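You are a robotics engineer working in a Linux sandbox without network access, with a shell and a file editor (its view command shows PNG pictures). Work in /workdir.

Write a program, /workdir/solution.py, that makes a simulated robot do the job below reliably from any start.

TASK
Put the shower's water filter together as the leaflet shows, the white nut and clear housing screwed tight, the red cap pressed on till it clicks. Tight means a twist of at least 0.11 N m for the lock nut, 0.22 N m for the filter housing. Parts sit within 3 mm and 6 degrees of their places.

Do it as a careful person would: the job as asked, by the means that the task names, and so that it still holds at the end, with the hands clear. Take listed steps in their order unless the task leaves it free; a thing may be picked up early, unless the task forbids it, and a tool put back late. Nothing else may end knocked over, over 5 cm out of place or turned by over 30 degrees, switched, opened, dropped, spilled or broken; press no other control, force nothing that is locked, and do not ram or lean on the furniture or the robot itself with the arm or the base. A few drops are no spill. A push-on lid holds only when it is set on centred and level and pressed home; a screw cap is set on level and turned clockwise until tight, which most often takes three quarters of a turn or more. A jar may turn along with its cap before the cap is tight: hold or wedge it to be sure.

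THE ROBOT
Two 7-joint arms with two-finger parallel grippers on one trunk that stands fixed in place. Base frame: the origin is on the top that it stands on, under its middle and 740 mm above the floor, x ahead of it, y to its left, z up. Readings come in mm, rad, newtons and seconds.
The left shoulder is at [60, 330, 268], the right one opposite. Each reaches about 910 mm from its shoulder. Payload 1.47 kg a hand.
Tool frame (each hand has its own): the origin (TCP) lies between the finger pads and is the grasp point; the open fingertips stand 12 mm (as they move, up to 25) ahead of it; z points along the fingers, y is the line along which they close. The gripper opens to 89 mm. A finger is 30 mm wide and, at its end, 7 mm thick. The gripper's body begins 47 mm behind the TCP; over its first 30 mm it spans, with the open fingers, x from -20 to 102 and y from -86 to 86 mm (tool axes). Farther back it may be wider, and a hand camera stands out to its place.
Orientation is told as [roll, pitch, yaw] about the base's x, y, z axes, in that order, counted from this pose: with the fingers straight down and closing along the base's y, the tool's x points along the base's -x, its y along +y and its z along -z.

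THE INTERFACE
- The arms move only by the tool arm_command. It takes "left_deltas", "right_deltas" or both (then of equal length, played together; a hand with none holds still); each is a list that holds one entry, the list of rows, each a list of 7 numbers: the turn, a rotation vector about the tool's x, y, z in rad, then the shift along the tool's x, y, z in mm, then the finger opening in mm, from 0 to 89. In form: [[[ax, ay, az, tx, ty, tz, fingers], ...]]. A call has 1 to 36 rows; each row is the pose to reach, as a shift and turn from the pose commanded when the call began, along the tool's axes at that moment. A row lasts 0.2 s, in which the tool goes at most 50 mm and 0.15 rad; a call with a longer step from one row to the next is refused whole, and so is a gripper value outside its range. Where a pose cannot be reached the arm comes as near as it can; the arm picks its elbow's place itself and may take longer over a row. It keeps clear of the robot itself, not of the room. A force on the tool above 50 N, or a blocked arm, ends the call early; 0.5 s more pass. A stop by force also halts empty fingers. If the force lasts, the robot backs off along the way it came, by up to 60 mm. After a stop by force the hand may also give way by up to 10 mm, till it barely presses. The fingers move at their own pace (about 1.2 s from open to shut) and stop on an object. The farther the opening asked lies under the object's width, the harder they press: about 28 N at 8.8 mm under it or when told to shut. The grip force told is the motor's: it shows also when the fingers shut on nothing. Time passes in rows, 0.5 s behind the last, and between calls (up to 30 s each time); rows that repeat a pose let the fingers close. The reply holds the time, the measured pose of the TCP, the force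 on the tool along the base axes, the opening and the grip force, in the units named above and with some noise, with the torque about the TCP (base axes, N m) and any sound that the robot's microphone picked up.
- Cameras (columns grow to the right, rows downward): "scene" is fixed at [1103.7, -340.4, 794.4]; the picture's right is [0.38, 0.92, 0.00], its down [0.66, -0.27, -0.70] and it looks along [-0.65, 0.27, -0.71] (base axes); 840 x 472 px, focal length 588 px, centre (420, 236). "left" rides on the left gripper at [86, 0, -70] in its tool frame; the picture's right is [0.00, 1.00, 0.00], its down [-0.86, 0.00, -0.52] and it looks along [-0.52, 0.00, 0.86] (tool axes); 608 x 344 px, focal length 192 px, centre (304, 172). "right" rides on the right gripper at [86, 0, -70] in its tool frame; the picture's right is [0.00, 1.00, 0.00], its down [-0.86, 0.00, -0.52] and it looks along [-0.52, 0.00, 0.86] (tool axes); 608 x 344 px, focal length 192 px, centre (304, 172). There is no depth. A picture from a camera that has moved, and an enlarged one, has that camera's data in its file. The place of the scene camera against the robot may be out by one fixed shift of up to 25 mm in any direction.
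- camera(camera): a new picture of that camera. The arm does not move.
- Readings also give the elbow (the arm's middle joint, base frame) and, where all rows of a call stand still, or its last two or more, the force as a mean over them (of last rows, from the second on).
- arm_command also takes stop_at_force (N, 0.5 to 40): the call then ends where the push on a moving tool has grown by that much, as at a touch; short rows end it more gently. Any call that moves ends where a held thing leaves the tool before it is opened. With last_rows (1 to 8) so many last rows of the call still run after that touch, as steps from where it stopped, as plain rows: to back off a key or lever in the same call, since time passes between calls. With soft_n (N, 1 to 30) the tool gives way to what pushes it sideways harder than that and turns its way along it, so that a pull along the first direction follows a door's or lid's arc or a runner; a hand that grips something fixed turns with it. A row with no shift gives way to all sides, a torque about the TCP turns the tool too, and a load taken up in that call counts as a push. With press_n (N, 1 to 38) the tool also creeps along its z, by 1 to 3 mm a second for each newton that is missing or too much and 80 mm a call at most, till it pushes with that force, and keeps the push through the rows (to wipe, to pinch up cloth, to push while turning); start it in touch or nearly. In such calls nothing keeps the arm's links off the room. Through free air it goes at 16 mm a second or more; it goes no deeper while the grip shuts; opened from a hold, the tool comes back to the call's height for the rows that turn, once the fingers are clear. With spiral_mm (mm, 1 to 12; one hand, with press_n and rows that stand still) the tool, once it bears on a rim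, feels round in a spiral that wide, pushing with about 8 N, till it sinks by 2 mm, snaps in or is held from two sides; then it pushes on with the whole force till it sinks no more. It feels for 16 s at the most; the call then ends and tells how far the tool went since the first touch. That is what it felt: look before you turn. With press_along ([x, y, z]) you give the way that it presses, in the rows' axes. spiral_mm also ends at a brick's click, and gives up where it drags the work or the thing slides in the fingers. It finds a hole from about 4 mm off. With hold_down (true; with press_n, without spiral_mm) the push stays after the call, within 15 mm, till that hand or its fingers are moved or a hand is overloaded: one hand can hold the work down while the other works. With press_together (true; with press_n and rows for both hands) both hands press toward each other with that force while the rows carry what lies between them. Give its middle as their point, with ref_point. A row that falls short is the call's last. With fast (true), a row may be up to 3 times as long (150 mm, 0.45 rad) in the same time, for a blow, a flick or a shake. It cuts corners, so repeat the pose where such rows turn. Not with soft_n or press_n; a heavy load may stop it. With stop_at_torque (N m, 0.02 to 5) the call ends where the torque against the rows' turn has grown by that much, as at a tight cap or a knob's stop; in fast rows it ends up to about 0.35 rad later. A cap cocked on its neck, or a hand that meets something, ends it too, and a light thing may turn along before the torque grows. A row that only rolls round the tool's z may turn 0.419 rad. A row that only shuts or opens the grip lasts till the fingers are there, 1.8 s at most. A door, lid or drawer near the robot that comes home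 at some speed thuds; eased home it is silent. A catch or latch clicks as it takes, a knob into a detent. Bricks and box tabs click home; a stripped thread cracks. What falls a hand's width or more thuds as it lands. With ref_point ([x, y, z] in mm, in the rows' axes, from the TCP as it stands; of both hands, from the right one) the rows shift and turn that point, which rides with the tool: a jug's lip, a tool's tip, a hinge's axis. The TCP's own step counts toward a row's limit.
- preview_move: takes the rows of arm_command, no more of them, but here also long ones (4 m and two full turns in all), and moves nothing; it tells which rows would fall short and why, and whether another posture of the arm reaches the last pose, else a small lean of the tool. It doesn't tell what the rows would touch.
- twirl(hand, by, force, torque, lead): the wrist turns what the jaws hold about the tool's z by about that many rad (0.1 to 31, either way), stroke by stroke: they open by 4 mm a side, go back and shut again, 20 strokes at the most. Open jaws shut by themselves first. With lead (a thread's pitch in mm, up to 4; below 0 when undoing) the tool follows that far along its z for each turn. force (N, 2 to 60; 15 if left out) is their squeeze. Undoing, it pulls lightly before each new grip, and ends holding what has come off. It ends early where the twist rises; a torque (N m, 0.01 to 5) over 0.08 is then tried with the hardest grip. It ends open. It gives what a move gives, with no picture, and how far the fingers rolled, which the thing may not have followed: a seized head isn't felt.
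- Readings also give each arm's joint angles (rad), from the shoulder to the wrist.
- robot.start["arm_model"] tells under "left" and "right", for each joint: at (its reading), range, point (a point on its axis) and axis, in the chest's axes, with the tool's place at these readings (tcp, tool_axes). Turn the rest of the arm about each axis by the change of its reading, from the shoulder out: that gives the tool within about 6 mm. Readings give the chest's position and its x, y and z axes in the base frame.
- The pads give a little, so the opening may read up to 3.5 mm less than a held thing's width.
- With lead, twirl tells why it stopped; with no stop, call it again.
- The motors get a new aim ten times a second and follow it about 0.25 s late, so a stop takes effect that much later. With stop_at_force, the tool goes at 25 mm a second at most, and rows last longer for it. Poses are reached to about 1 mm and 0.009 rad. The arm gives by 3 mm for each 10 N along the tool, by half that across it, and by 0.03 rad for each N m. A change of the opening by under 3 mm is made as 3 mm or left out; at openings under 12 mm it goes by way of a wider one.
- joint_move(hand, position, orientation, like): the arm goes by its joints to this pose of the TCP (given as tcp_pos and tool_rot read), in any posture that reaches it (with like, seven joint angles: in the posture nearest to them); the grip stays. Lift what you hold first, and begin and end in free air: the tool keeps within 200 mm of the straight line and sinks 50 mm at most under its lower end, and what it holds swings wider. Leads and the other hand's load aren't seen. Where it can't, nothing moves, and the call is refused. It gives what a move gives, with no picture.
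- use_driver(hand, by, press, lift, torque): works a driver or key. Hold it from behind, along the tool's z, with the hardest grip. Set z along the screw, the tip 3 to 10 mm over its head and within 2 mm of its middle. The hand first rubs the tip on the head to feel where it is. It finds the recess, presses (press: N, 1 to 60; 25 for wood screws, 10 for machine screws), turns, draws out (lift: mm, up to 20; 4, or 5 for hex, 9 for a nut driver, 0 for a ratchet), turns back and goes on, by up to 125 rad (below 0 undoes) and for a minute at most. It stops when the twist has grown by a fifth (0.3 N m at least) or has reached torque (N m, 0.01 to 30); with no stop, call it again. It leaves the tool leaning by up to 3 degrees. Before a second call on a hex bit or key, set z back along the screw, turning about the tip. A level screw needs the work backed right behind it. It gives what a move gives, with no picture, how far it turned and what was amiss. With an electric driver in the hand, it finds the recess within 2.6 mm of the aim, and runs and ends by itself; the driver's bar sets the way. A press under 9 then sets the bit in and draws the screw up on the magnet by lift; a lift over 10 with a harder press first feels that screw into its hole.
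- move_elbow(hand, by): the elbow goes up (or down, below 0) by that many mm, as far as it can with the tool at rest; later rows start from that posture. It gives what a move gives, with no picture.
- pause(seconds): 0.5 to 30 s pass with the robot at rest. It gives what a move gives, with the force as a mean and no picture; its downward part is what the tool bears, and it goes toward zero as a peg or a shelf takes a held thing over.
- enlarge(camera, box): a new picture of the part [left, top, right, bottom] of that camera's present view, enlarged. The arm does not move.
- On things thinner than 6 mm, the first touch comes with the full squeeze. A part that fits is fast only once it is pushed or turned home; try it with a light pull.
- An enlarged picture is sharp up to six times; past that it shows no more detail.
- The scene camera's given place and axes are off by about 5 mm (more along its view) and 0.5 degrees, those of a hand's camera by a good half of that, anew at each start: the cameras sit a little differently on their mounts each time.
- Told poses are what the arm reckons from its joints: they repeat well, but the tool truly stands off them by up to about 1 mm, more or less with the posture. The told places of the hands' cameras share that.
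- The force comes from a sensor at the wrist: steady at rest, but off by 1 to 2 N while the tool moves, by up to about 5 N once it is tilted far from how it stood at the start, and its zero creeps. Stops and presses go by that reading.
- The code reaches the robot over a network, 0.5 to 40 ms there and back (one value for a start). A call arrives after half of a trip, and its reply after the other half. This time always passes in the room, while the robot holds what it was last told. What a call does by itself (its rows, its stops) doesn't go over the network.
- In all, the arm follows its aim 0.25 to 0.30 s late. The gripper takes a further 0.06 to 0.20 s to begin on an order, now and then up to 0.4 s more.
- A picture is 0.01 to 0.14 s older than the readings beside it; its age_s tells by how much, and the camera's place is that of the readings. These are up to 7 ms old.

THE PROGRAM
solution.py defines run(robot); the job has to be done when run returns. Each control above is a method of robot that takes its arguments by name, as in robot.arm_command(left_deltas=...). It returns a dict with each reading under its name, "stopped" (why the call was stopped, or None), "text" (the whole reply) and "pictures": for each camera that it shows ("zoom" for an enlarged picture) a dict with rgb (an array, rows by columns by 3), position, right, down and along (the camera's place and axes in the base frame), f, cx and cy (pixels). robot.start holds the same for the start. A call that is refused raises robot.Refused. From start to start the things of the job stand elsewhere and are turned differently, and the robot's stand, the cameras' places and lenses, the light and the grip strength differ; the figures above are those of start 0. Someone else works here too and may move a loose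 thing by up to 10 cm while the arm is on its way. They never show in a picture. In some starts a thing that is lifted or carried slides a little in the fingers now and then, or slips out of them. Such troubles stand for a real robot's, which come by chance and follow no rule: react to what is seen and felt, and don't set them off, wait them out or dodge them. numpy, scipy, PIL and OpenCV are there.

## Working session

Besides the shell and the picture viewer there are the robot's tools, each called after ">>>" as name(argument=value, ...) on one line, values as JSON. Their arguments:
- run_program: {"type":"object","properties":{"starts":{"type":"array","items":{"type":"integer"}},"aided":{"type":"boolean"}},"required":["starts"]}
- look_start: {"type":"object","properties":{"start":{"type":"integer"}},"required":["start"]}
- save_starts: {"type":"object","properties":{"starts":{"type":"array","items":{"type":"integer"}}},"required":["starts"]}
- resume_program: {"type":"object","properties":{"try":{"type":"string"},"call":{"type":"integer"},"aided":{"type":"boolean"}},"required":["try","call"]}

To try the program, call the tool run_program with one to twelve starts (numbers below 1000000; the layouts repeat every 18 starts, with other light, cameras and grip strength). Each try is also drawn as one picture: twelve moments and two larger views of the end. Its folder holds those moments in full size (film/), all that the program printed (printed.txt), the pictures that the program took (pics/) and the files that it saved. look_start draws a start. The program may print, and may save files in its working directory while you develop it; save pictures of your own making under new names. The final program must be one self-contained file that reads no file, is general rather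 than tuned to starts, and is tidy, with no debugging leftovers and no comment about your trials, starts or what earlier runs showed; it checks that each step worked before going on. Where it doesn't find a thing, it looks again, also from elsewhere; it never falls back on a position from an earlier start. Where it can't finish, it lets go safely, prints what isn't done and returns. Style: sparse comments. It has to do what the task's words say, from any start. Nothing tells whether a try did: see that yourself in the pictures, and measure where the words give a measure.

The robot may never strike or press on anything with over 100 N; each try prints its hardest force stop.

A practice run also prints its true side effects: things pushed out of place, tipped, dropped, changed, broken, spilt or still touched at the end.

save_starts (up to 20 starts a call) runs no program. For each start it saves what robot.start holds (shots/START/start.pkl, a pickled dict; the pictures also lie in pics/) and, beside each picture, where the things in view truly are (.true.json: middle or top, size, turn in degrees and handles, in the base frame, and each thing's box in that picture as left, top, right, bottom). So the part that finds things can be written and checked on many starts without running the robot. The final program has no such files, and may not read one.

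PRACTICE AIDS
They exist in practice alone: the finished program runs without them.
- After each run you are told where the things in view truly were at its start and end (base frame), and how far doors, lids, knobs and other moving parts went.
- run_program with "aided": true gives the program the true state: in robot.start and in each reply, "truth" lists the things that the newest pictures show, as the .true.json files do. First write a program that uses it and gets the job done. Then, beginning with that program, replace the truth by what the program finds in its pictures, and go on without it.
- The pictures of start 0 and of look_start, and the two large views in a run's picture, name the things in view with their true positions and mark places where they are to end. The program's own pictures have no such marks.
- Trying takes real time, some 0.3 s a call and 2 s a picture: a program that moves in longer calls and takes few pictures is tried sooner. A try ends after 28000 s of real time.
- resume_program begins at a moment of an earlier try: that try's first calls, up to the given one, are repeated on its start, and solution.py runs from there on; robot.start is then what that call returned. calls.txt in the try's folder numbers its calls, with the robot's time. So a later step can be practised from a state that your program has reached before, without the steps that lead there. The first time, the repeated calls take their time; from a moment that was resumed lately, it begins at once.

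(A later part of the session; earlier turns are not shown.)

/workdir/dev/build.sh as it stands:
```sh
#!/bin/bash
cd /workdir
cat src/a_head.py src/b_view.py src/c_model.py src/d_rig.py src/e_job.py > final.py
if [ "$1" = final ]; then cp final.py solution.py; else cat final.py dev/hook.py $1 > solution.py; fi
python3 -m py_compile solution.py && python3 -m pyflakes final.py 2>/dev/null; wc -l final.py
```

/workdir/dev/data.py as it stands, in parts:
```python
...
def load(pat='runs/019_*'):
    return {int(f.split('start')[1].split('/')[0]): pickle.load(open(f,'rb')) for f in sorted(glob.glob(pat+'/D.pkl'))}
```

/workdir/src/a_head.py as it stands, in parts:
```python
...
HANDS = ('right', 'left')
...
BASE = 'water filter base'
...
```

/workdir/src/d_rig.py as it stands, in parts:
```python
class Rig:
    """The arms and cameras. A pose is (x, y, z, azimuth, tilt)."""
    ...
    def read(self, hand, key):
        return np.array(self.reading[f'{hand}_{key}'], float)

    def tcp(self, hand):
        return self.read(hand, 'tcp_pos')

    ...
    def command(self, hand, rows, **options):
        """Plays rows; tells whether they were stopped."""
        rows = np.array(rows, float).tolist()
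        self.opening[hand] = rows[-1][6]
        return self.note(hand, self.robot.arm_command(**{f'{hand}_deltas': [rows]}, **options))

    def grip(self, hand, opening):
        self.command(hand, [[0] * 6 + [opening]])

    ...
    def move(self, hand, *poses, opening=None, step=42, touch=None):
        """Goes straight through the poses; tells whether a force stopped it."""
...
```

```bash
cd /workdir; sed -n '225,234p' runs/021_start1/calls.txt | cut -c1-150; cat > dev/x1.py <<'E'


def _DEV(job):
    rig = job.rig; h = job.hand = 'right'; R = rig.robot
    def tr(tag=''):
        R.enlarge(camera='scene', box=[200, 100, 640, 348])
        b, n = _T[BASE], _T['lock nut']
        print(tag, 'base', b['centre'][:2], b['yaw'], b['tilt'], 'nut', n['yaw'], 'rel', (n['yaw'] - b['yaw']) % 360, n['foot_top_z'], 'pad', _T['sediment pad']['yaw'], '| tcp', rig.tcp(h), round(np.degrees(rig.pose(h)[3])), 'F', rig.read(h, 'contact_force'), 'M', rig.read(h, 'wrist_torque'), rig.read(h, 'gripper_width'), rig.read(h, 'grip_force'))
    pose = rig.pose(h); pose[2] = 154; pose[4] = 0
    tr('start')
    for push in (6, 11, 16, 21):
        rig.move(h, pose); rig.grip(h, 0)
        rig.command(h, [[0] * 7] * 3, press_n=push); tr(f'press {push}')
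        for k in range(4):
            rig.command(h, [[0, 0, 0.06 * i, 0, 0, 0, 0] for i in (1, 2)]); tr()
        rise = 0.3 * rig.read(h, 'contact_force')[2]
        rig.command(h, [[0, 0, 0, 0, 0, -rise, 0], [0, 0, 0, 0, 0, -rise, 40]]); tr('open')
E
sed -i 's/self.first = {camera: View(picture) for camera, picture in robot.start\[.pictures.\].items()}/&/' src/d_rig.py
cat >> dev/hook.py <<'E'
_Rinit = Rig.__init__
def _init(self, robot):
    if 'arm_model' not in robot.start or len(robot.start.get('pictures') or {}) < 3:
        st = dict(robot.start); base = _pk.load(open(f'/workdir/shots/{_LAYOUT}/start.pkl', 'rb')) if _os.path.exists('/workdir/shots') else None
        st['pictures'] = {c: robot.camera(camera=c)['pictures'][c] for c in ('scene', 'left', 'right')}
        print('resumed; arm_model' , 'arm_model' in st)
        if 'arm_model' not in st: st['arm_model'] = base['arm_model']
        robot.start = st
    _Rinit(self, robot)
    self.opening = {h: min(89, float(self.read(h, 'gripper_width'))) for h in HANDS}
Rig.__init__ = _init
_LAYOUT = 3
E
dev/build.sh dev/x1.py
```

```text
225 279.1 s arm_command
226 283.1 s arm_command
227 286.6 s arm_command
228 290.5 s arm_command
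229 294.2 s arm_command
230 298.2 s arm_command
231 301.9 s arm_command
232 305.9 s arm_command
233 309.6 s arm_command
234 310.7 s arm_command
1125 final.py
```

>>> resume_program(try="021_start1", call=229, aided=true)

```text
start 1: the program ran to its end; ended at 330 s after 60 calls; force stops 0; side effects: filter pad is still touched; picture: runs/022_start1/film.png
truly, at the start (base frame, mm): water filter base middle [484.0, -107.0, 69.0], turned -71.0 degrees; sealing ring middle [636.0, -204.0, 14.0], turned 83.0 degrees; steel strainer middle [325.0, -140.0, 9.0], turned 90.0 degrees; gold cartridge middle [193.0, -237.0, 14.0], turned 101.0 degrees; orange cartridge middle [250.0, -140.0, 14.0], turned 90.0 degrees; black cartridge middle [325.0, -220.0, 14.0], turned 90.0 degrees; sediment pad middle [108.0, -216.0, 5.0], turned 89.0 degrees; lock nut middle [621.0, -121.0, 12.0], turned 83.0 degrees; filter housing middle [754.0, -162.0, 73.0], turned 83.0 degrees; dust cap middle [683.0, -128.0, 12.0], turned 83.0 degrees; filter layer tray middle [250.0, -180.0, 7.0], turned 0.0 degrees; filter leaflet middle [737.0, 139.0, 133.0], turned -9.0 degrees; small red t-shirt middle [296.0, 146.0, 11.0], its own corners (two of the hem, then the upper outer ends) [[269.0, 255.0, 12.0], [343.0, 255.0, 8.0], [362.0, 176.0, 9.0], [231.0, 174.0, 11.0]], the middle of its top edge [291.0, 258.0, 8.0], 27% lying open; filter housing tray middle [690.0, -175.0, 7.0], turned -7.0 degrees
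truly, at the end (base frame, mm): water filter base middle [490.0, -110.0, 69.0], turned -61.0 degrees; sealing ring middle [491.0, -110.0, 27.0], turned 102.0 degrees; steel strainer middle [491.0, -110.0, 47.0], turned 95.0 degrees; gold cartridge middle [490.0, -110.0, 62.0], turned -110.0 degrees; orange cartridge middle [490.0, -111.0, 82.0], turned 94.0 degrees; black cartridge middle [490.0, -111.0, 102.0], turned 93.0 degrees; sediment pad middle [490.0, -110.0, 117.0], turned 28.0 degrees; lock nut middle [490.0, -110.0, 130.0], turned 80.0 degrees; filter housing middle [754.0, -162.0, 73.0], turned 83.0 degrees; dust cap middle [683.0, -128.0, 12.0], turned 83.0 degrees; filter housing tray middle [690.0, -175.0, 7.0], turned -7.0 degrees; filter layer tray middle [250.0, -180.0, 7.0], turned 0.0 degrees; small red t-shirt middle [296.0, 146.0, 11.0], its own corners (two of the hem, then the upper outer ends) [[269.0, 255.0, 12.0], [343.0, 255.0, 8.0], [362.0, 176.0, 9.0], [231.0, 174.0, 11.0]], the middle of its top edge [291.0, 258.0, 8.0], 27% lying open; filter leaflet middle [737.0, 139.0, 133.0], turned -9.0 degrees
138.0] pad 87.0 | tcp [ 486.7 -106.4  153.3] 148 F [-0.8 -0.5  9.2] M [ 0.05 -0.05  0.07] 28.3 25.3
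 base [489.0, -107.0] -7.0 0 nut 139.0 rel 146.0 [122.0, 138.0] pad 84.0 | tcp [ 486.9 -106.2  152.9] 141 F [ 0.1 -0.8  9.1] M [0.11 0.05 0.13] 27.5 25.8
 base [488.0, -107.0] -13.0 0 nut 133.0 rel 146.0 [122.0, 138.0] pad 78.0 | tcp [ 486.3 -105.7  152.9] 134 F [ 0.1 -0.4  9.2] M [ 0.09 -0.04  0.08] 27.5 26.3
open base [488.0, -107.0] -13.0 0 nut 133.0 rel 146.0 [122.0, 138.0] pad 78.0 | tcp [ 484.7 -107.4  149.8] 134 F [ 0.3 -0.3 -0.3] M [0.04 0.03 0.  ] 39.9 0.0
press 16 base [489.0, -107.0] -14.0 0 nut 132.0 rel 146.0 [122.0, 138.0] pad 77.0 | tcp [ 485.8 -105.9  154.6] 162 F [-4.9 -1.8 17.2] M [-0.01  0.05  0.01] 28.3 26.0
 base [490.0, -105.0] -19.0 0 nut 125.0 rel 144.0 [122.0, 138.0] pad 72.0 | tcp [ 487.2 -104.5  154.3] 155 F [-0.8  1.3 14.3] M [ 0.02 -0.06  0.1 ] 28.3 26.0
 base [491.0, -106.0] -25.0 0 nut 119.0 rel 144.0 [122.0, 138.0] pad 66.0 | tcp [ 488.2 -105.5  154. ] 148 F [ 1.1  1.4 13.5] M [ 0.14 -0.05  0.1 ] 28.3 25.7
 base [491.0, -108.0] -31.0 0 nut 112.0 rel 143.0 [122.0, 138.0] pad 60.0 | tcp [ 488.4 -106.5  153.9] 141 F [ 1.6  0.3 13.9] M [0.01 0.03 0.11] 28.3 26.0
 base [490.0, -108.0] -38.0 0 nut 105.0 rel 143.0 [122.0, 138.0] pad 53.0 | tcp [ 487.6 -106.3  153.9] 134 F [ 0.6 -0.2 12.7] M [ 0.09 -0.11  0.15] 28.3 26.6
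open base [490.0, -108.0] -38.0 0 nut 105.0 rel 143.0 [122.0, 138.0] pad 53.0 | tcp [ 484.2 -107.8  148.4] 134 F [-0.1 -0.3 -0.1] M [ 0.04 -0.03  0.  ] 39.3 0.0
press 21 base [491.0, -108.0] -38.0 1 nut 104.0 rel 142.0 [122.0, 139.0] pad 52.0 | tcp [ 487.  -106.2  153.1] 161 F [-5.4 -3.  20. ] M [-0.08  0.02 -0.01] 28.8 25.8
 base [492.0, -105.0] -44.0 0 nut 98.0 rel 142.0 [122.0, 138.0] pad 46.0 | tcp [ 487.2 -103.7  152.6] 155 F [-3.3  0.3 16.8] M [0.09 0.02 0.11] 28.8 25.7
 base [493.0, -106.0] -50.0 0 nut 92.0 rel 142.0 [122.0, 138.0] pad 40.0 | tcp [ 489.1 -104.1  152. ] 148 F [-0.2  0.4 15.4] M [ 0.06 -0.06  0.12] 28.8 26.1
 base [493.0, -107.0] -55.0 0 nut 86.0 rel 141.0 [122.0, 138.0] pad 34.0 | tcp [ 489.  -104.8  151.8] 141 F [ 2.2  0.6 12.5] M [ 0.12 -0.17  0.1 ] 28.8 25.7
 base [492.0, -108.0] -61.0 0 nut 80.0 rel 141.0 [122.0, 138.0] pad 28.0 | tcp [ 488.4 -105.7  151.8] 134 F [ 0.9 -0.3 13.7] M [-0.03 -0.1   0.14] 28.8 26.7
open base [490.0, -110.0] -61.0 0 nut 80.0 rel 141.0 [122.0, 138.0] pad 28.0 | tcp [ 484.8 -107.2  146.1] 134 F [-0.7  0.3  1.4] M [ 0.02 -0.02  0.01] 39.9 0.0
t 330.2 real 123 cpu 1
```

```bash
cd /workdir; head -16 runs/022_start1/printed.txt; cat dev/e7.py | head -0; grep -i -m3 "grip_force\|twirl" runs/01[23]_start3/printed.txt | cut -c1-400; grep -n "fingers rolled\|rolled" runs/01*_start3/printed.txt | cut -c1-420 | head
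```

```text
resumed; arm_model True
start base [486.0, -107.0] 29.0 0 nut 179.0 rel 150.0 [122.0, 138.0] pad 122.0 | tcp [ 484.5 -107.6  153.4] 162 F [ 0.1 -0.4  0.2] M [ 0.05 -0.01  0.  ] 39.9 0.0
press 6 base [487.0, -107.0] 29.0 0 nut 179.0 rel 150.0 [122.0, 138.0] pad 122.0 | tcp [ 485.3 -106.5  153.6] 161 F [-3.1 -0.9  7.4] M [-0.11  0.1  -0.03] 28.8 25.8
 base [488.0, -107.0] 23.0 0 nut 172.0 rel 149.0 [122.0, 138.0] pad 115.0 | tcp [ 486.5 -106.4  153.2] 155 F [-0.2 -0.6  6.3] M [-0.01  0.05  0.06] 28.8 26.1
 base [488.0, -107.0] 17.0 0 nut 165.0 rel 148.0 [122.0, 138.0] pad 109.0 | tcp [ 486.1 -106.6  153.1] 148 F [ 0.  -0.8  6.8] M [-0.05  0.04  0.08] 28.8 26.2
 base [487.0, -107.0] 10.0 0 nut 159.0 rel 149.0 [122.0, 138.0] pad 103.0 | tcp [ 485.5 -106.7  153.3] 141 F [-0.5 -1.1  7. ] M [-0.04  0.06  0.06] 28.8 25.6
 base [487.0, -107.0] 4.0 0 nut 152.0 rel 148.0 [122.0, 138.0] pad 96.0 | tcp [ 485.6 -106.5  153.3] 134 F [-0.6  0.4  6.2] M [ 0.06 -0.14  0.06] 28.8 25.2
open base [487.0, -107.0] 4.0 0 nut 151.0 rel 147.0 [122.0, 138.0] pad 96.0 | tcp [ 484.6 -107.5  151.5] 134 F [ 0.  -0.2 -0.3] M [ 0.04 -0.01  0.01] 39.9 0.1
press 11 base [487.0, -107.0] 4.0 0 nut 151.0 rel 147.0 [122.0, 138.0] pad 96.0 | tcp [ 485.7 -106.4  154.1] 161 F [-3.7 -2.  12.6] M [-0.06  0.12 -0.02] 28.8 25.8
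 base [489.0, -106.0] -1.0 0 nut 147.0 rel 148.0 [122.0, 138.0] pad 91.0 | tcp [ 486.8 -105.5  153.4] 155 F [0.5 1.4 8.2] M [ 0.09 -0.1   0.07] 28.3 25.3
 base [489.0, -107.0] -5.0 0 nut 142.0 rel 147.0 [122.0, 138.0] pad 87.0 | tcp [ 486.7 -106.4  153.3] 148 F [-0.8 -0.5  9.2] M [ 0.05 -0.05  0.07] 28.3 25.3
 base [489.0, -107.0] -7.0 0 nut 139.0 rel 146.0 [122.0, 138.0] pad 84.0 | tcp [ 486.9 -106.2  152.9] 141 F [ 0.1 -0.8  9.1] M [0.11 0.05 0.13] 27.5 25.8
 base [488.0, -107.0] -13.0 0 nut 133.0 rel 146.0 [122.0, 138.0] pad 78.0 | tcp [ 486.3 -105.7  152.9] 134 F [ 0.1 -0.4  9.2] M [ 0.09 -0.04  0.08] 27.5 26.3
open base [488.0, -107.0] -13.0 0 nut 133.0 rel 146.0 [122.0, 138.0] pad 78.0 | tcp [ 484.7 -107.4  149.8] 134 F [ 0.3 -0.3 -0.3] M [0.04 0.03 0.  ] 39.9 0.0
press 16 base [489.0, -107.0] -14.0 0 nut 132.0 rel 146.0 [122.0, 138.0] pad 77.0 | tcp [ 485.8 -105.9  154.6] 162 F [-4.9 -1.8 17.2] M [-0.01  0.05  0.01] 28.3 26.0
 base [490.0, -105.0] -19.0 0 nut 125.0 rel 144.0 [122.0, 138.0] pad 72.0 | tcp [ 487.2 -104.5  154.3] 155 F [-0.8  1.3 14.3] M [ 0.02 -0.06  0.1 ] 28.3 26.0
runs/011_start3/printed.txt:15: t 239.6 r [462.8, -144.7, 157.4] [-0.003, 0.017, -2.276] F [-0.2, 0.7, -0.2] M [-0.09, -0.02, 0.02] w 42.1 0.1  ['fingers rolled', 'strokes'] 
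runs/011_start3/printed.txt:29: t 281.9 r [463.1, -144.4, 155.7] [-0.007, 0.004, 1.424] F [0.1, 0.2, 0.2] M [-0.02, 0.03, 0.01] w 42.1 0.2  ['fingers rolled', 'strokes'] 
runs/011_start3/printed.txt:43: t 332.2 r [462.3, -145.1, 152.6] [0.0, 0.014, 1.988] F [-0.2, 0.8, -0.5] M [-0.13, -0.03, 0.02] w 42.1 0.1  ['fingers rolled', 'strokes'] 
runs/011_start3/printed.txt:57: t 382.6 r [461.7, -145.8, 152.2] [0.012, 0.014, 2.55] F [-0.3, 0.5, -0.1] M [-0.07, -0.05, 0.01] w 42.1 0.1  ['fingers rolled', 'strokes'] 
runs/011_start3/printed.txt:92:fingers rolled: 12.008
```

```bash
cd /workdir; cat > dev/x1.py <<'E'


def _DEV(job):
    rig = job.rig; h = job.hand = 'right'; R = rig.robot
    def tr(tag=''):
        R.enlarge(camera='scene', box=[200, 100, 640, 348])
        b, n = _T[BASE], _T['lock nut']
        print(tag, 'b', b['centre'][:2], b['yaw'], b['tilt'], 'rel', (n['yaw'] - b['yaw']) % 360, 'pad', (_T['sediment pad']['yaw'] - b['yaw']) % 360, '|', rig.tcp(h), round(np.degrees(rig.pose(h)[3])), 'F', rig.read(h, 'contact_force'), 'M', rig.read(h, 'wrist_torque')[2], rig.read(h, 'gripper_width'), rig.heard)
    pose = rig.pose(h); pose[2] = 175; pose[4] = 0
    tr('start')
    for push, op in ((15, 18), (25, 18), (35, 18), (35, 0)):
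        pose[:2] = _T['lock nut']['centre'][:2]
        rig.move(h, pose); rig.grip(h, op)
        rig.move(h, pose - [0, 0, 20, 0, 0], step=2, touch=2)
        rig.command(h, [[0] * 6 + [op]] * 4, press_n=push); tr(f'press {push}')
        for k in range(3):
            rig.command(h, [[0, 0, 0.06 * i, 0, 0, 0, op] for i in (1, 2, 3)], press_n=push); tr()
        rig.command(h, [[0, 0, 0, 0, 0, -18, op]]); tr('up')
E
dev/build.sh dev/x1.py
```

```text
1125 final.py
```

>>> resume_program(try="021_start1", call=229, aided=true)

```text
start 1: the program ran to its end; ended at 338 s after 56 calls; force stops 0; side effects: filter nut is still touched; picture: runs/023_start1/film.png
truly, at the start (base frame, mm): water filter base middle [484.0, -107.0, 69.0], turned -71.0 degrees; sealing ring middle [636.0, -204.0, 14.0], turned 83.0 degrees; steel strainer middle [325.0, -140.0, 9.0], turned 90.0 degrees; gold cartridge middle [193.0, -237.0, 14.0], turned 101.0 degrees; orange cartridge middle [250.0, -140.0, 14.0], turned 90.0 degrees; black cartridge middle [325.0, -220.0, 14.0], turned 90.0 degrees; sediment pad middle [108.0, -216.0, 5.0], turned 89.0 degrees; lock nut middle [621.0, -121.0, 12.0], turned 83.0 degrees; filter housing middle [754.0, -162.0, 73.0], turned 83.0 degrees; dust cap middle [683.0, -128.0, 12.0], turned 83.0 degrees; filter layer tray middle [250.0, -180.0, 7.0], turned 0.0 degrees; filter leaflet middle [737.0, 139.0, 133.0], turned -9.0 degrees; small red t-shirt middle [296.0, 146.0, 11.0], its own corners (two of the hem, then the upper outer ends) [[269.0, 255.0, 12.0], [343.0, 255.0, 8.0], [362.0, 176.0, 9.0], [231.0, 174.0, 11.0]], the middle of its top edge [291.0, 258.0, 8.0], 27% lying open; filter housing tray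 middle [690.0, -175.0, 7.0], turned -7.0 degrees
truly, at the end (base frame, mm): water filter base middle [494.0, -89.0, 69.0], turned 8.0 degrees; sealing ring middle [495.0, -88.0, 28.0], turned 171.0 degrees; steel strainer middle [495.0, -88.0, 48.0], turned 164.0 degrees; gold cartridge middle [495.0, -89.0, 63.0], turned -41.0 degrees; orange cartridge middle [495.0, -89.0, 83.0], turned 163.0 degrees; black cartridge middle [495.0, -89.0, 103.0], turned 163.0 degrees; sediment pad middle [494.0, -89.0, 117.0], turned 98.0 degrees; lock nut middle [493.0, -89.0, 130.0], turned 148.0 degrees; filter housing middle [754.0, -162.0, 73.0], turned 83.0 degrees; dust cap middle [683.0, -128.0, 12.0], turned 83.0 degrees; filter housing tray middle [690.0, -175.0, 7.0], turned -7.0 degrees; filter layer tray middle [250.0, -180.0, 7.0], turned 0.0 degrees; filter leaflet middle [737.0, 139.0, 133.0], turned -9.0 degrees; small red t-shirt middle [296.0, 146.0, 11.0], its own corners (two of the hem, then the upper outer ends) [[269.0, 255.0, 12.0], [343.0, 255.0, 8.0], [362.0, 176.0, 9.0], [231.0, 174.0, 11.0]], the middle of its top edge [291.0, 258.0, 8.0], 27% lying open
resumed; arm_model True
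start b [486.0, -107.0] 29.0 0 rel 150.0 pad 93.0 | [ 484.5 -107.6  153.4] 162 F [ 0.1 -0.4  0.2] M 0.0 39.9 []
press 15 b [487.0, -106.0] 29.0 0 rel 150.0 pad 93.0 | [ 486.9 -105.8  163.6] 161 F [-4.8 -2.3 15.8] M -0.02 18.9 []
 b [487.0, -105.0] 27.0 0 rel 149.0 pad 92.0 | [ 488.3 -105.9  163.2] 151 F [-1.6 -0.6 14.6] M 0.05 18.1 []
 b [487.0, -105.0] 27.0 0 rel 148.0 pad 92.0 | [ 489.5 -106.8  163.3] 141 F [-0.4 -3.1 14.3] M 0.06 18.5 []
 b [487.0, -105.0] 26.0 0 rel 148.0 pad 93.0 | [ 489.7 -107.1  163.3] 131 F [ 0.2 -4.2 14.5] M 0.08 18.5 []
up b [487.0, -105.0] 26.0 0 rel 148.0 pad 93.0 | [ 485.9 -106.9  171.6] 131 F [ 0.2 -0.3 -0.2] M 0.0 18.1 []
press 25 b [488.0, -105.0] 26.0 1 rel 148.0 pad 92.0 | [ 489.6 -103.5  163.7] 161 F [-7.5 -3.2 25.8] M -0.05 18.9 []
 b [490.0, -101.0] 22.0 0 rel 148.0 pad 92.0 | [ 491.  -103.4  163.2] 151 F [-2.5 -2.2 22.8] M 0.09 13.7 []
 b [490.0, -101.0] 22.0 0 rel 144.0 pad 92.0 | [ 492.3 -104.   163. ] 141 F [-2.8 -3.7 25.5] M 0.13 18.5 []
 b [490.0, -101.0] 22.0 0 rel 143.0 pad 91.0 | [ 492.8 -104.3  162.9] 131 F [ 0.1 -3.3 24. ] M 0.02 18.9 []
up b [490.0, -102.0] 20.0 0 rel 144.0 pad 92.0 | [ 487.1 -104.8  165.6] 130 F [ 0.1 -0.3 -0.5] M 0.0 18.1 []
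press 35 b [491.0, -101.0] 20.0 1 rel 143.0 pad 92.0 | [ 492.8 -100.3  163.7] 161 F [-9.9 -5.1 34.7] M -0.06 19.5 []
 b [493.0, -97.0] 14.0 0 rel 143.0 pad 91.0 | [494.1 -99.4 163. ] 152 F [-5.7 -1.7 31.5] M -0.03 16.0 []
 b [493.0, -97.0] 13.0 0 rel 143.0 pad 91.0 | [496.1 -99.3 163.3] 141 F [-4.3 -3.5 33.6] M 0.1 18.9 []
 b [493.0, -96.0] 12.0 0 rel 141.0 pad 91.0 | [ 496.  -100.3  163.4] 131 F [-5.7 -7.1 37.4] M 0.21 15.1 []
up b [492.0, -96.0] 12.0 0 rel 141.0 pad 90.0 | [ 492.4 -102.2  163.6] 131 F [ 2.4 -1.1  4.8] M -0.02 18.1 []
press 35 b [493.0, -92.0] 16.0 2 rel 141.0 pad 91.0 | [494.6 -93.7 163.5] 162 F [-9.5 -6.1 34.6] M 0.05 0.0 []
 b [495.0, -89.0] 10.0 0 rel 140.0 pad 90.0 | [494.9 -92.3 162.5] 152 F [-5.7 -0.7 31.2] M 0.16 0.0 []
 b [496.0, -88.0] 9.0 0 rel 140.0 pad 90.0 | [495.6 -92.9 162.4] 141 F [-5.7 -3.5 33.9] M 0.24 0.0 []
 b [496.0, -88.0] 8.0 0 rel 140.0 pad 90.0 | [495.9 -93.5 162.5] 131 F [-5.6 -4.6 34.3] M 0.18 0.0 []
up b [494.0, -89.0] 8.0 1 rel 140.0 pad 90.0 | [493.3 -94.6 162.9] 131 F [2.4 0.8 6.3] M -0.01 0.0 []
t 338.1 real 124 cpu 1
```

```bash
cd /workdir; head -12 runs/023_start1/printed.txt
```

```text
resumed; arm_model True
start b [486.0, -107.0] 29.0 0 rel 150.0 pad 93.0 | [ 484.5 -107.6  153.4] 162 F [ 0.1 -0.4  0.2] M 0.0 39.9 []
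press 15 b [487.0, -106.0] 29.0 0 rel 150.0 pad 93.0 | [ 486.9 -105.8  163.6] 161 F [-4.8 -2.3 15.8] M -0.02 18.9 []
 b [487.0, -105.0] 27.0 0 rel 149.0 pad 92.0 | [ 488.3 -105.9  163.2] 151 F [-1.6 -0.6 14.6] M 0.05 18.1 []
 b [487.0, -105.0] 27.0 0 rel 148.0 pad 92.0 | [ 489.5 -106.8  163.3] 141 F [-0.4 -3.1 14.3] M 0.06 18.5 []
 b [487.0, -105.0] 26.0 0 rel 148.0 pad 93.0 | [ 489.7 -107.1  163.3] 131 F [ 0.2 -4.2 14.5] M 0.08 18.5 []
up b [487.0, -105.0] 26.0 0 rel 148.0 pad 93.0 | [ 485.9 -106.9  171.6] 131 F [ 0.2 -0.3 -0.2] M 0.0 18.1 []
press 25 b [488.0, -105.0] 26.0 1 rel 148.0 pad 92.0 | [ 489.6 -103.5  163.7] 161 F [-7.5 -3.2 25.8] M -0.05 18.9 []
 b [490.0, -101.0] 22.0 0 rel 148.0 pad 92.0 | [ 491.  -103.4  163.2] 151 F [-2.5 -2.2 22.8] M 0.09 13.7 []
 b [490.0, -101.0] 22.0 0 rel 144.0 pad 92.0 | [ 492.3 -104.   163. ] 141 F [-2.8 -3.7 25.5] M 0.13 18.5 []
 b [490.0, -101.0] 22.0 0 rel 143.0 pad 91.0 | [ 492.8 -104.3  162.9] 131 F [ 0.1 -3.3 24. ] M 0.02 18.9 []
up b [490.0, -102.0] 20.0 0 rel 144.0 pad 92.0 | [ 487.1 -104.8  165.6] 130 F [ 0.1 -0.3 -0.5] M 0.0 18.1 []
```

```bash
cd /workdir; cat > dev/x1.py <<'E'


def _DEV(job):
    rig = job.rig; h = job.hand = 'right'; R = rig.robot
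    def tr(tag=''):
        R.enlarge(camera='scene', box=[200, 100, 640, 348])
        b, n = _T[BASE], _T['lock nut']
        print(tag, 'b', b['centre'][:2], b['yaw'], b['tilt'], 'rel', (n['yaw'] - b['yaw']) % 360, '|', rig.tcp(h), round(np.degrees(rig.pose(h)[3])), 'F', rig.read(h, 'contact_force'), 'M', rig.read(h, 'wrist_torque')[2], rig.read(h, 'gripper_width'), rig.heard)
    pose = rig.pose(h); pose[2] = 156; pose[4] = 0
    for push, step, n in ((17, 0.1, 5), (17, 0.1, 5), (20, 0.1, 5), (20, 0.04, 8), (23, 0.1, 5), (20, 0.25, 5)):
        rig.move(h, pose); rig.grip(h, 0)
        rig.command(h, [[0] * 7] * 3, press_n=push); a = (rig.tcp(h), rig.read(h, 'contact_force'))
        rig.command(h, [[0, 0, step * i, 0, 0, 0, 0] for i in range(1, n + 1)], press_n=push); tr(f'{push} {step} {a[0][2]} {a[1][2]}')
        rig.command(h, [[0, 0, 0.03 * i, 0, 0, 0, 0] for i in range(1, 3)], press_n=push); print('     ', rig.tcp(h), rig.read(h, 'contact_force'), rig.read(h, 'wrist_torque')[2])
        rig.command(h, [[0, 0, 0.03 * i, 0, 0, 0, 0] for i in range(1, 3)], press_n=push); print('     ', rig.tcp(h), rig.read(h, 'contact_force'), rig.read(h, 'wrist_torque')[2])
        rise = 0.3 * rig.read(h, 'contact_force')[2]
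        rig.command(h, [[0, 0, 0, 0, 0, -rise, 0], [0, 0, 0, 0, 0, -rise, 40]]); print('   open', rig.tcp(h), rig.read(h, 'wrist_torque')[2])
    tr()
E
dev/build.sh dev/x1.py
```

```text
1125 final.py
```

>>> resume_program(try="021_start1", call=229, aided=true)

```text
start 1: the program ran to its end; ended at 347 s after 52 calls; force stops 0; side effects: filter pad is still touched; picture: runs/024_start1/film.png
truly, at the start (base frame, mm): water filter base middle [484.0, -107.0, 69.0], turned -71.0 degrees; sealing ring middle [636.0, -204.0, 14.0], turned 83.0 degrees; steel strainer middle [325.0, -140.0, 9.0], turned 90.0 degrees; gold cartridge middle [193.0, -237.0, 14.0], turned 101.0 degrees; orange cartridge middle [250.0, -140.0, 14.0], turned 90.0 degrees; black cartridge middle [325.0, -220.0, 14.0], turned 90.0 degrees; sediment pad middle [108.0, -216.0, 5.0], turned 89.0 degrees; lock nut middle [621.0, -121.0, 12.0], turned 83.0 degrees; filter housing middle [754.0, -162.0, 73.0], turned 83.0 degrees; dust cap middle [683.0, -128.0, 12.0], turned 83.0 degrees; filter layer tray middle [250.0, -180.0, 7.0], turned 0.0 degrees; filter leaflet middle [737.0, 139.0, 133.0], turned -9.0 degrees; small red t-shirt middle [296.0, 146.0, 11.0], its own corners (two of the hem, then the upper outer ends) [[269.0, 255.0, 12.0], [343.0, 255.0, 8.0], [362.0, 176.0, 9.0], [231.0, 174.0, 11.0]], the middle of its top edge [291.0, 258.0, 8.0], 27% lying open; filter housing tray middle [690.0, -175.0, 7.0], turned -7.0 degrees
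truly, at the end (base frame, mm): water filter base middle [485.0, -114.0, 69.0], turned -159.0 degrees; sealing ring middle [485.0, -115.0, 27.0], turned 3.0 degrees; steel strainer middle [484.0, -115.0, 47.0], turned -3.0 degrees; gold cartridge middle [484.0, -114.0, 62.0], turned 151.0 degrees; orange cartridge middle [484.0, -114.0, 82.0], turned -5.0 degrees; black cartridge middle [484.0, -114.0, 102.0], turned -6.0 degrees; sediment pad middle [484.0, -114.0, 117.0], turned -72.0 degrees; lock nut middle [485.0, -114.0, 130.0], turned -24.0 degrees; filter housing middle [754.0, -162.0, 73.0], turned 83.0 degrees; dust cap middle [683.0, -128.0, 12.0], turned 83.0 degrees; filter housing tray middle [690.0, -175.0, 7.0], turned -7.0 degrees; filter layer tray middle [250.0, -180.0, 7.0], turned 0.0 degrees; small red t-shirt middle [296.0, 146.0, 11.0], its own corners (two of the hem, then the upper outer ends) [[269.0, 255.0, 12.0], [343.0, 255.0, 8.0], [362.0, 176.0, 9.0], [231.0, 174.0, 11.0]], the middle of its top edge [291.0, 258.0, 8.0], 27% lying open; filter leaflet middle [737.0, 139.0, 133.0], turned -9.0 degrees
resumed; arm_model True
17 0.1 155.8 17.7 b [489.0, -105.0] 18.0 0 rel 144.0 | [ 487.1 -105.   152.8] 133 F [ 0.7  0.5 13.7] M 0.08 28.3 []
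      [ 487.7 -105.2  151.7] [ 0.2  0.1 14.7] 0.0
      [ 487.7 -105.1  151.2] [-0.4 -0.1 15.7] 0.16
   open [ 484.4 -107.7  145.9] 0.01
17 0.1 155.8 17.4 b [491.0, -106.0] -8.0 0 rel 142.0 | [ 489.2 -105.4  154.7] 133 F [ 0.3 -0.8 16.3] M 0.19 27.5 []
      [ 489.3 -105.6  154.5] [-0.8 -0.6 18.1] 0.17
      [ 489.1 -106.   154.3] [-0.1 -0.8 16.6] 0.2
   open [ 484.9 -107.2  148.1] 0.0
20 0.1 156.6 19.8 b [492.0, -106.0] -40.0 0 rel 140.0 | [ 488.8 -103.6  154.7] 134 F [-0.8 -0.7 20.1] M 0.2 27.9 []
      [ 488.9 -103.6  154.6] [ 0.  -0.6 19.8] 0.22
      [ 488.9 -103.5  154.4] [ 0.  -0.2 19.8] 0.23
   open [ 484.4 -107.3  146.7] 0.0
20 0.04 155.4 19.5 b [494.0, -108.0] -63.0 0 rel 137.0 | [ 489.8 -105.8  154.7] 144 F [-0.4 -0.3 20.4] M 0.22 27.9 []
      [ 489.7 -106.2  154.6] [ 1.5 -0.8 18.7] 0.18
      [ 489.6 -105.8  154.5] [ 0.4 -0.9 20.7] 0.23
   open [ 484.1 -108.1  146.8] 0.0
23 0.1 156.1 20.1 b [496.0, -109.0] -92.0 0 rel 136.0 | [ 490.5 -104.   150.8] 133 F [ 1.9  0.2 17.3] M 0.16 28.8 []
      [ 490.4 -104.   149.1] [ 2.2  1.1 19.6] 0.07
      [ 490.8 -103.4  147.5] [ 2.3  0.8 20.8] 0.08
   open [ 487.7 -105.9  145.1] 0.02
20 0.25 149.0 17.3 b [486.0, -113.0] -153.0 0 rel 136.0 | [ 486.1 -106.8  148.9] 91 F [ 0.3  0.2 20. ] M 0.19 27.5 []
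      [ 486.4 -107.6  148.7] [ 0.7  0.2 19.6] 0.22
      [ 486.4 -107.8  148.7] [ 0.6 -1.  21.4] 0.23
   open [ 483.3 -108.7  145.3] 0.04
 b [485.0, -114.0] -159.0 0 rel 135.0 | [ 483.3 -108.7  145.3] 83 F [1.3 1.  6.3] M 0.04 40.7 []
t 347.2 real 153 cpu 1
```

View /workdir/runs/021_start2/film.png

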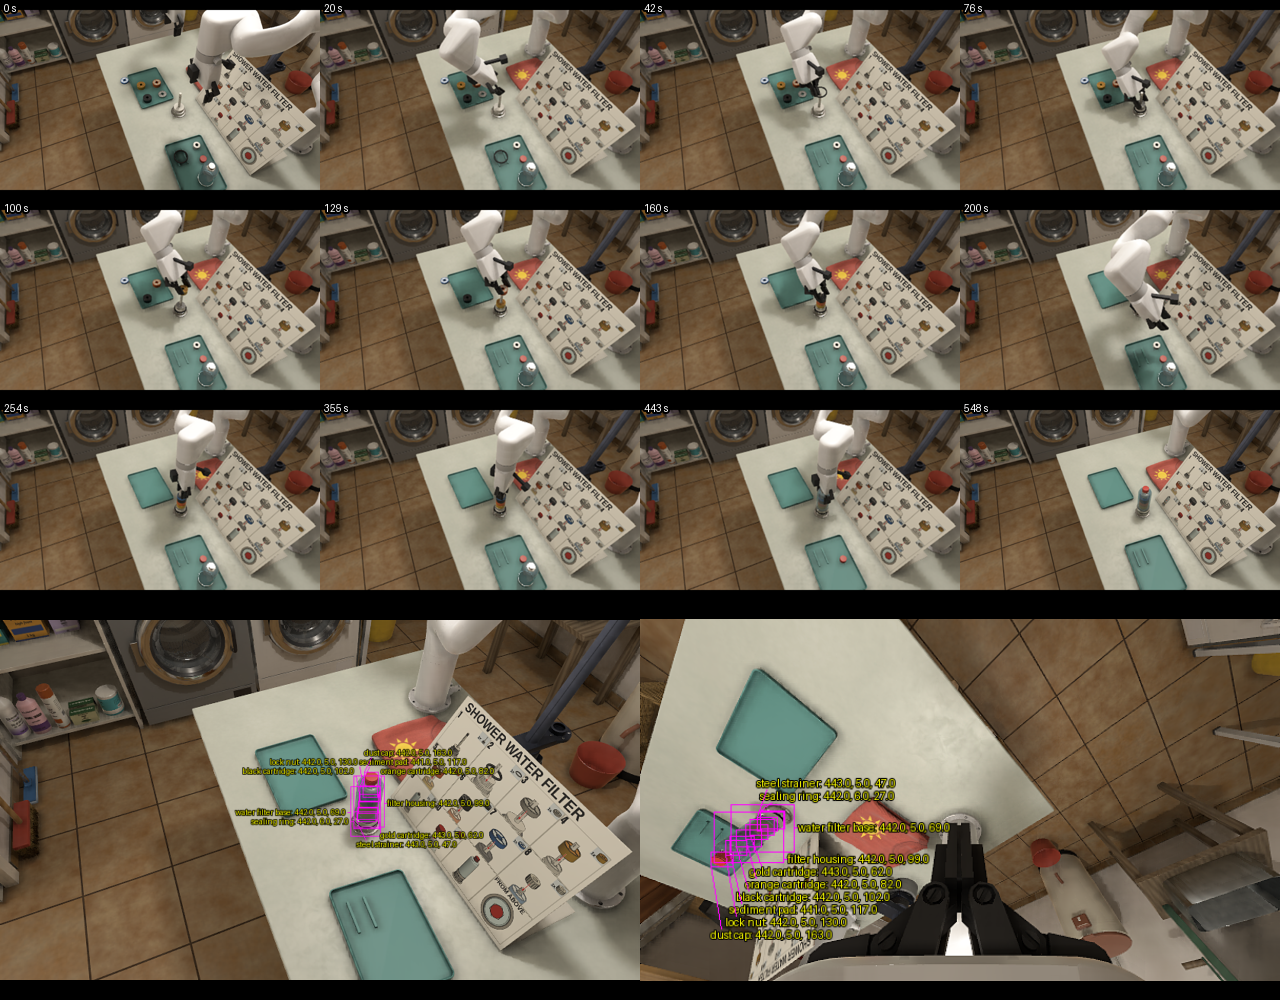

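```bash
cd /workdir; cat > dev/stat.py <<'E'
import sys,re,glob
for d in sorted(sum((glob.glob(f'runs/{a}*') for a in sys.argv[1:]),[])):
    L=open(d+'/log.txt').read().split('\n'); out=[]; cur=''
    for k,l in enumerate(L):
        m=re.search(r'#\d+ fit (\w+)',l)
        if m: cur=m.group(1)[:4]; out.append('\n  '+cur+':')
        if ' measure_hold ' in l and '!!' not in l:
            tr=[x for x in L[k+1:k+5] if 'truth' in x]; ft=[x for x in L[k+1:k+6] if ' fit [' in x][0]
            n=list(map(float,re.findall(r'-?\d+\.?\d*',ft.split(' fit ')[1])))
            out.append(f' hold d({n[-3]-n[0]:.1f},{n[-2]-n[1]:.1f}) s{n[-1]:.2f}')
            if tr:
                t=list(map(float,re.findall(r'-?\d+\.?\d*',tr[-1].split('truth')[1])))
                out.append(f' dz{(t[3]+t[4])/2-n[2]:.1f} t{t[5]:.0f}')
        if re.search(r'<- lower',l):
            j=k-1
            while ' lower ' not in L[j]: j-=1
            out.append(f" low:{l.split()[-1][0]}{sum('stopped' in x for x in L[j:k])}")
        if re.search(r'<- sits',l):
            ft=[x for x in L[k-4:k] if ' fit [' in x]
            if ft:
                n=list(map(float,re.findall(r'-?\d+\.?\d*',ft[-1].split(' fit ')[1])))
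                out.append(f" sits:{l.split()[-1][0]} s{n[-1]:.2f} d({n[-3]-n[0]:.1f},{n[-2]-n[1]:.1f})")
        if '<- measure_axis' in l:
            ft=[x for x in L[k-3:k] if ' fit [' in x]
            out.append(' axis '+'/'.join(x.split(',')[-1][:4] for x in ft))
        if '!!' in l and re.search(r'!! (pick|place|screw|press|fit)',l): out.append(' !!'+l.split('!!')[1][:60])
        if ' swing ' in l and '<-' not in l: out.append(' SWING')
        if ' survey' in l: out.append(' SURVEY')
        if '<- glance False' in l: out.append(' NOTSEEN')
    print(d,''.join(out))
E
mv dev/stat.py dev/rstat.py; python3 dev/rstat.py 021
```

```text
runs/021_start1  SURVEY
  seal: SWING axis 0.45/0.66 hold d(1.1,-0.1) s0.51 dz4.7 t4 low:T1 sits:T s0.59 d(0.5,1.1)
  stee: axis 0.59/0.72 hold d(0.5,-0.4) s0.60 dz5.2 t0 low:T1 sits:T s0.65 d(0.4,0.0)
  gold: SWING axis 0.53/0.66 hold d(-0.4,-1.1) s0.59 dz9.9 t0 low:T1 sits:T s0.54 d(-0.3,-0.7)
  oran: axis 0.42/0.69 hold d(0.0,0.3) s0.70 dz11.7 t0 low:T1 sits:T s0.51 d(0.9,-0.7)
  blac: axis 0.42/0.72 hold d(-0.7,0.2) s0.71 dz11.3 t1 low:T1 sits:T s0.58 d(0.6,-0.7)
  sedi: axis 0.42/0.84 hold d(0.1,-0.7) s0.64 dz6.6 t0 low:T1 sits:T s0.55 d(0.9,-0.6)
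  lock: axis 0.45/0.72 hold d(0.0,-0.1) s0.36 dz7.1 t0 low:T1 sits:T s0.71 d(1.2,-0.3) !! screw Failed('the lock nut does not get tight') !! fit Failed('the lock nut does not get tight')
runs/021_start12  SURVEY
  seal: SWING SWING axis 0.42/0.64 hold d(0.2,0.6) s0.52 dz2.2 t1 low:T1 sits:T s0.59 d(0.4,-1.3)
  stee: axis 0.50/0.59 hold d(-0.1,-0.1) s0.63 dz4.7 t2 low:T1 sits:T s0.60 d(1.6,1.0)
  gold: axis 0.46/0.63 hold d(-0.4,0.1) s0.55 dz8.1 t2 low:T1 sits:T s0.53 d(0.9,-1.2)
  oran: axis 0.41/0.64 hold d(0.0,0.0) s0.70 dz10.0 t0 low:T1 sits:T s0.55 d(0.7,0.5)
  blac: axis 0.43/0.65 hold d(-1.8,-1.0) s0.47 dz7.2 t7 low:F5 axis 0.43/0.67 hold d(-0.3,0.2) s0.50 dz8.4 t4 low:F5 !! place Retry('the black cartridge would not go on') axis 0.43/0.64 hold d(0.0,0.2) s0.71 dz10.3 t0 low:T1 sits:T s0.55 d(0.1,0.1)
  sedi: axis 0.46/0.76 hold d(-0.4,-0.1) s0.68 dz6.0 t2 low:T1 sits:T s0.61 d(0.7,-0.7)
  lock: axis 0.43/0.67 hold d(0.2,-0.2) s0.43 dz7.5 t0 low:T1 sits:T s0.64 d(-0.2,-0.2) !! screw Failed('the lock nut does not get tight') !! fit Failed('the lock nut does not get tight')
runs/021_start2  SURVEY
  seal: SWING SWING axis 0.47/0.67 hold d(-2.7,-0.4) s0.47 dz5.8 t6 low:T0 sits:T s0.49 d(-2.7,-0.9)
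  stee: axis 0.54/0.69 hold d(0.2,-1.0) s0.77 dz5.1 t0 low:T2 sits:T s0.63 d(-1.0,1.1)
  gold: axis 0.48/0.69 hold d(0.4,0.1) s0.74 dz10.6 t0 low:T1 sits:T s0.58 d(-0.7,-0.7)
  oran: axis 0.42/0.68 hold d(-0.3,0.2) s0.68 dz10.2 t0 low:T1 sits:T s0.53 d(-0.4,-0.8)
  blac: axis 0.45/0.71 hold d(-0.4,0.2) s0.59 dz10.4 t0 low:T1 sits:T s0.59 d(0.2,-0.6)
  sedi: axis 0.41/0.74 hold d(-0.4,1.1) s0.71 dz4.1 t0 low:T1 sits:T s0.60 d(0.4,-0.5)
  lock: axis 0.41/0.67 hold d(-0.3,-0.5) s0.36 dz8.6 t1 low:T1 sits:T s0.67 d(0.4,0.7)
  filt: axis 0.54/0.67 hold d(0.0,0.6) s0.72 dz69.1 t0 low:T1 sits:T s0.72 d(-0.3,-0.1)
  dust: axis 0.26/0.77 hold d(0.0,-0.2) s0.81 dz8.9 t0 low:T1 sits:T s0.70 d(-0.3,0.4)
runs/021_start3  SURVEY
  seal: axis 0.42/0.64 hold d(0.9,1.3) s0.55 dz2.9 t4 low:T1 sits:T s0.55 d(-2.7,0.0)
  stee: axis 0.54/0.74 hold d(-0.5,0.5) s0.61 dz5.0 t0 low:T1 sits:T s0.64 d(0.1,-0.4)
  gold: axis 0.53/0.72 hold d(0.1,0.0) s0.63 dz10.6 t0 low:T1 sits:T s0.56 d(0.1,-0.1)
  oran: axis 0.36/0.72 hold d(-0.3,0.1) s0.67 dz10.7 t1 low:T1 sits:T s0.46 d(-0.2,0.3)
  blac: axis 0.40/0.73 hold d(0.6,0.1) s0.73 dz10.3 t0 low:T1 sits:T s0.58 d(-0.2,0.5)
  sedi: axis 0.45/0.80 hold d(0.0,1.3) s0.65 dz5.8 t0 low:T1 sits:T s0.52 d(-0.4,0.0)
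  lock: !! pick Retry('the lock nut was not gripped well') axis 0.40/0.73 hold d(0.3,-0.4) s0.39 dz7.3 t1 low:T1 sits:T s0.68 d(0.5,-0.2)
  filt: axis 0.50/0.67 hold d(0.3,1.6) s0.49 dz70.1 t0 low:T1 sits:T s0.69 d(-0.2,0.0)
  dust: axis 0.28/0.66 hold d(-0.1,-0.1) s0.74 dz8.8 t1 low:T1 sits:T s0.67 d(0.2,0.4)
```

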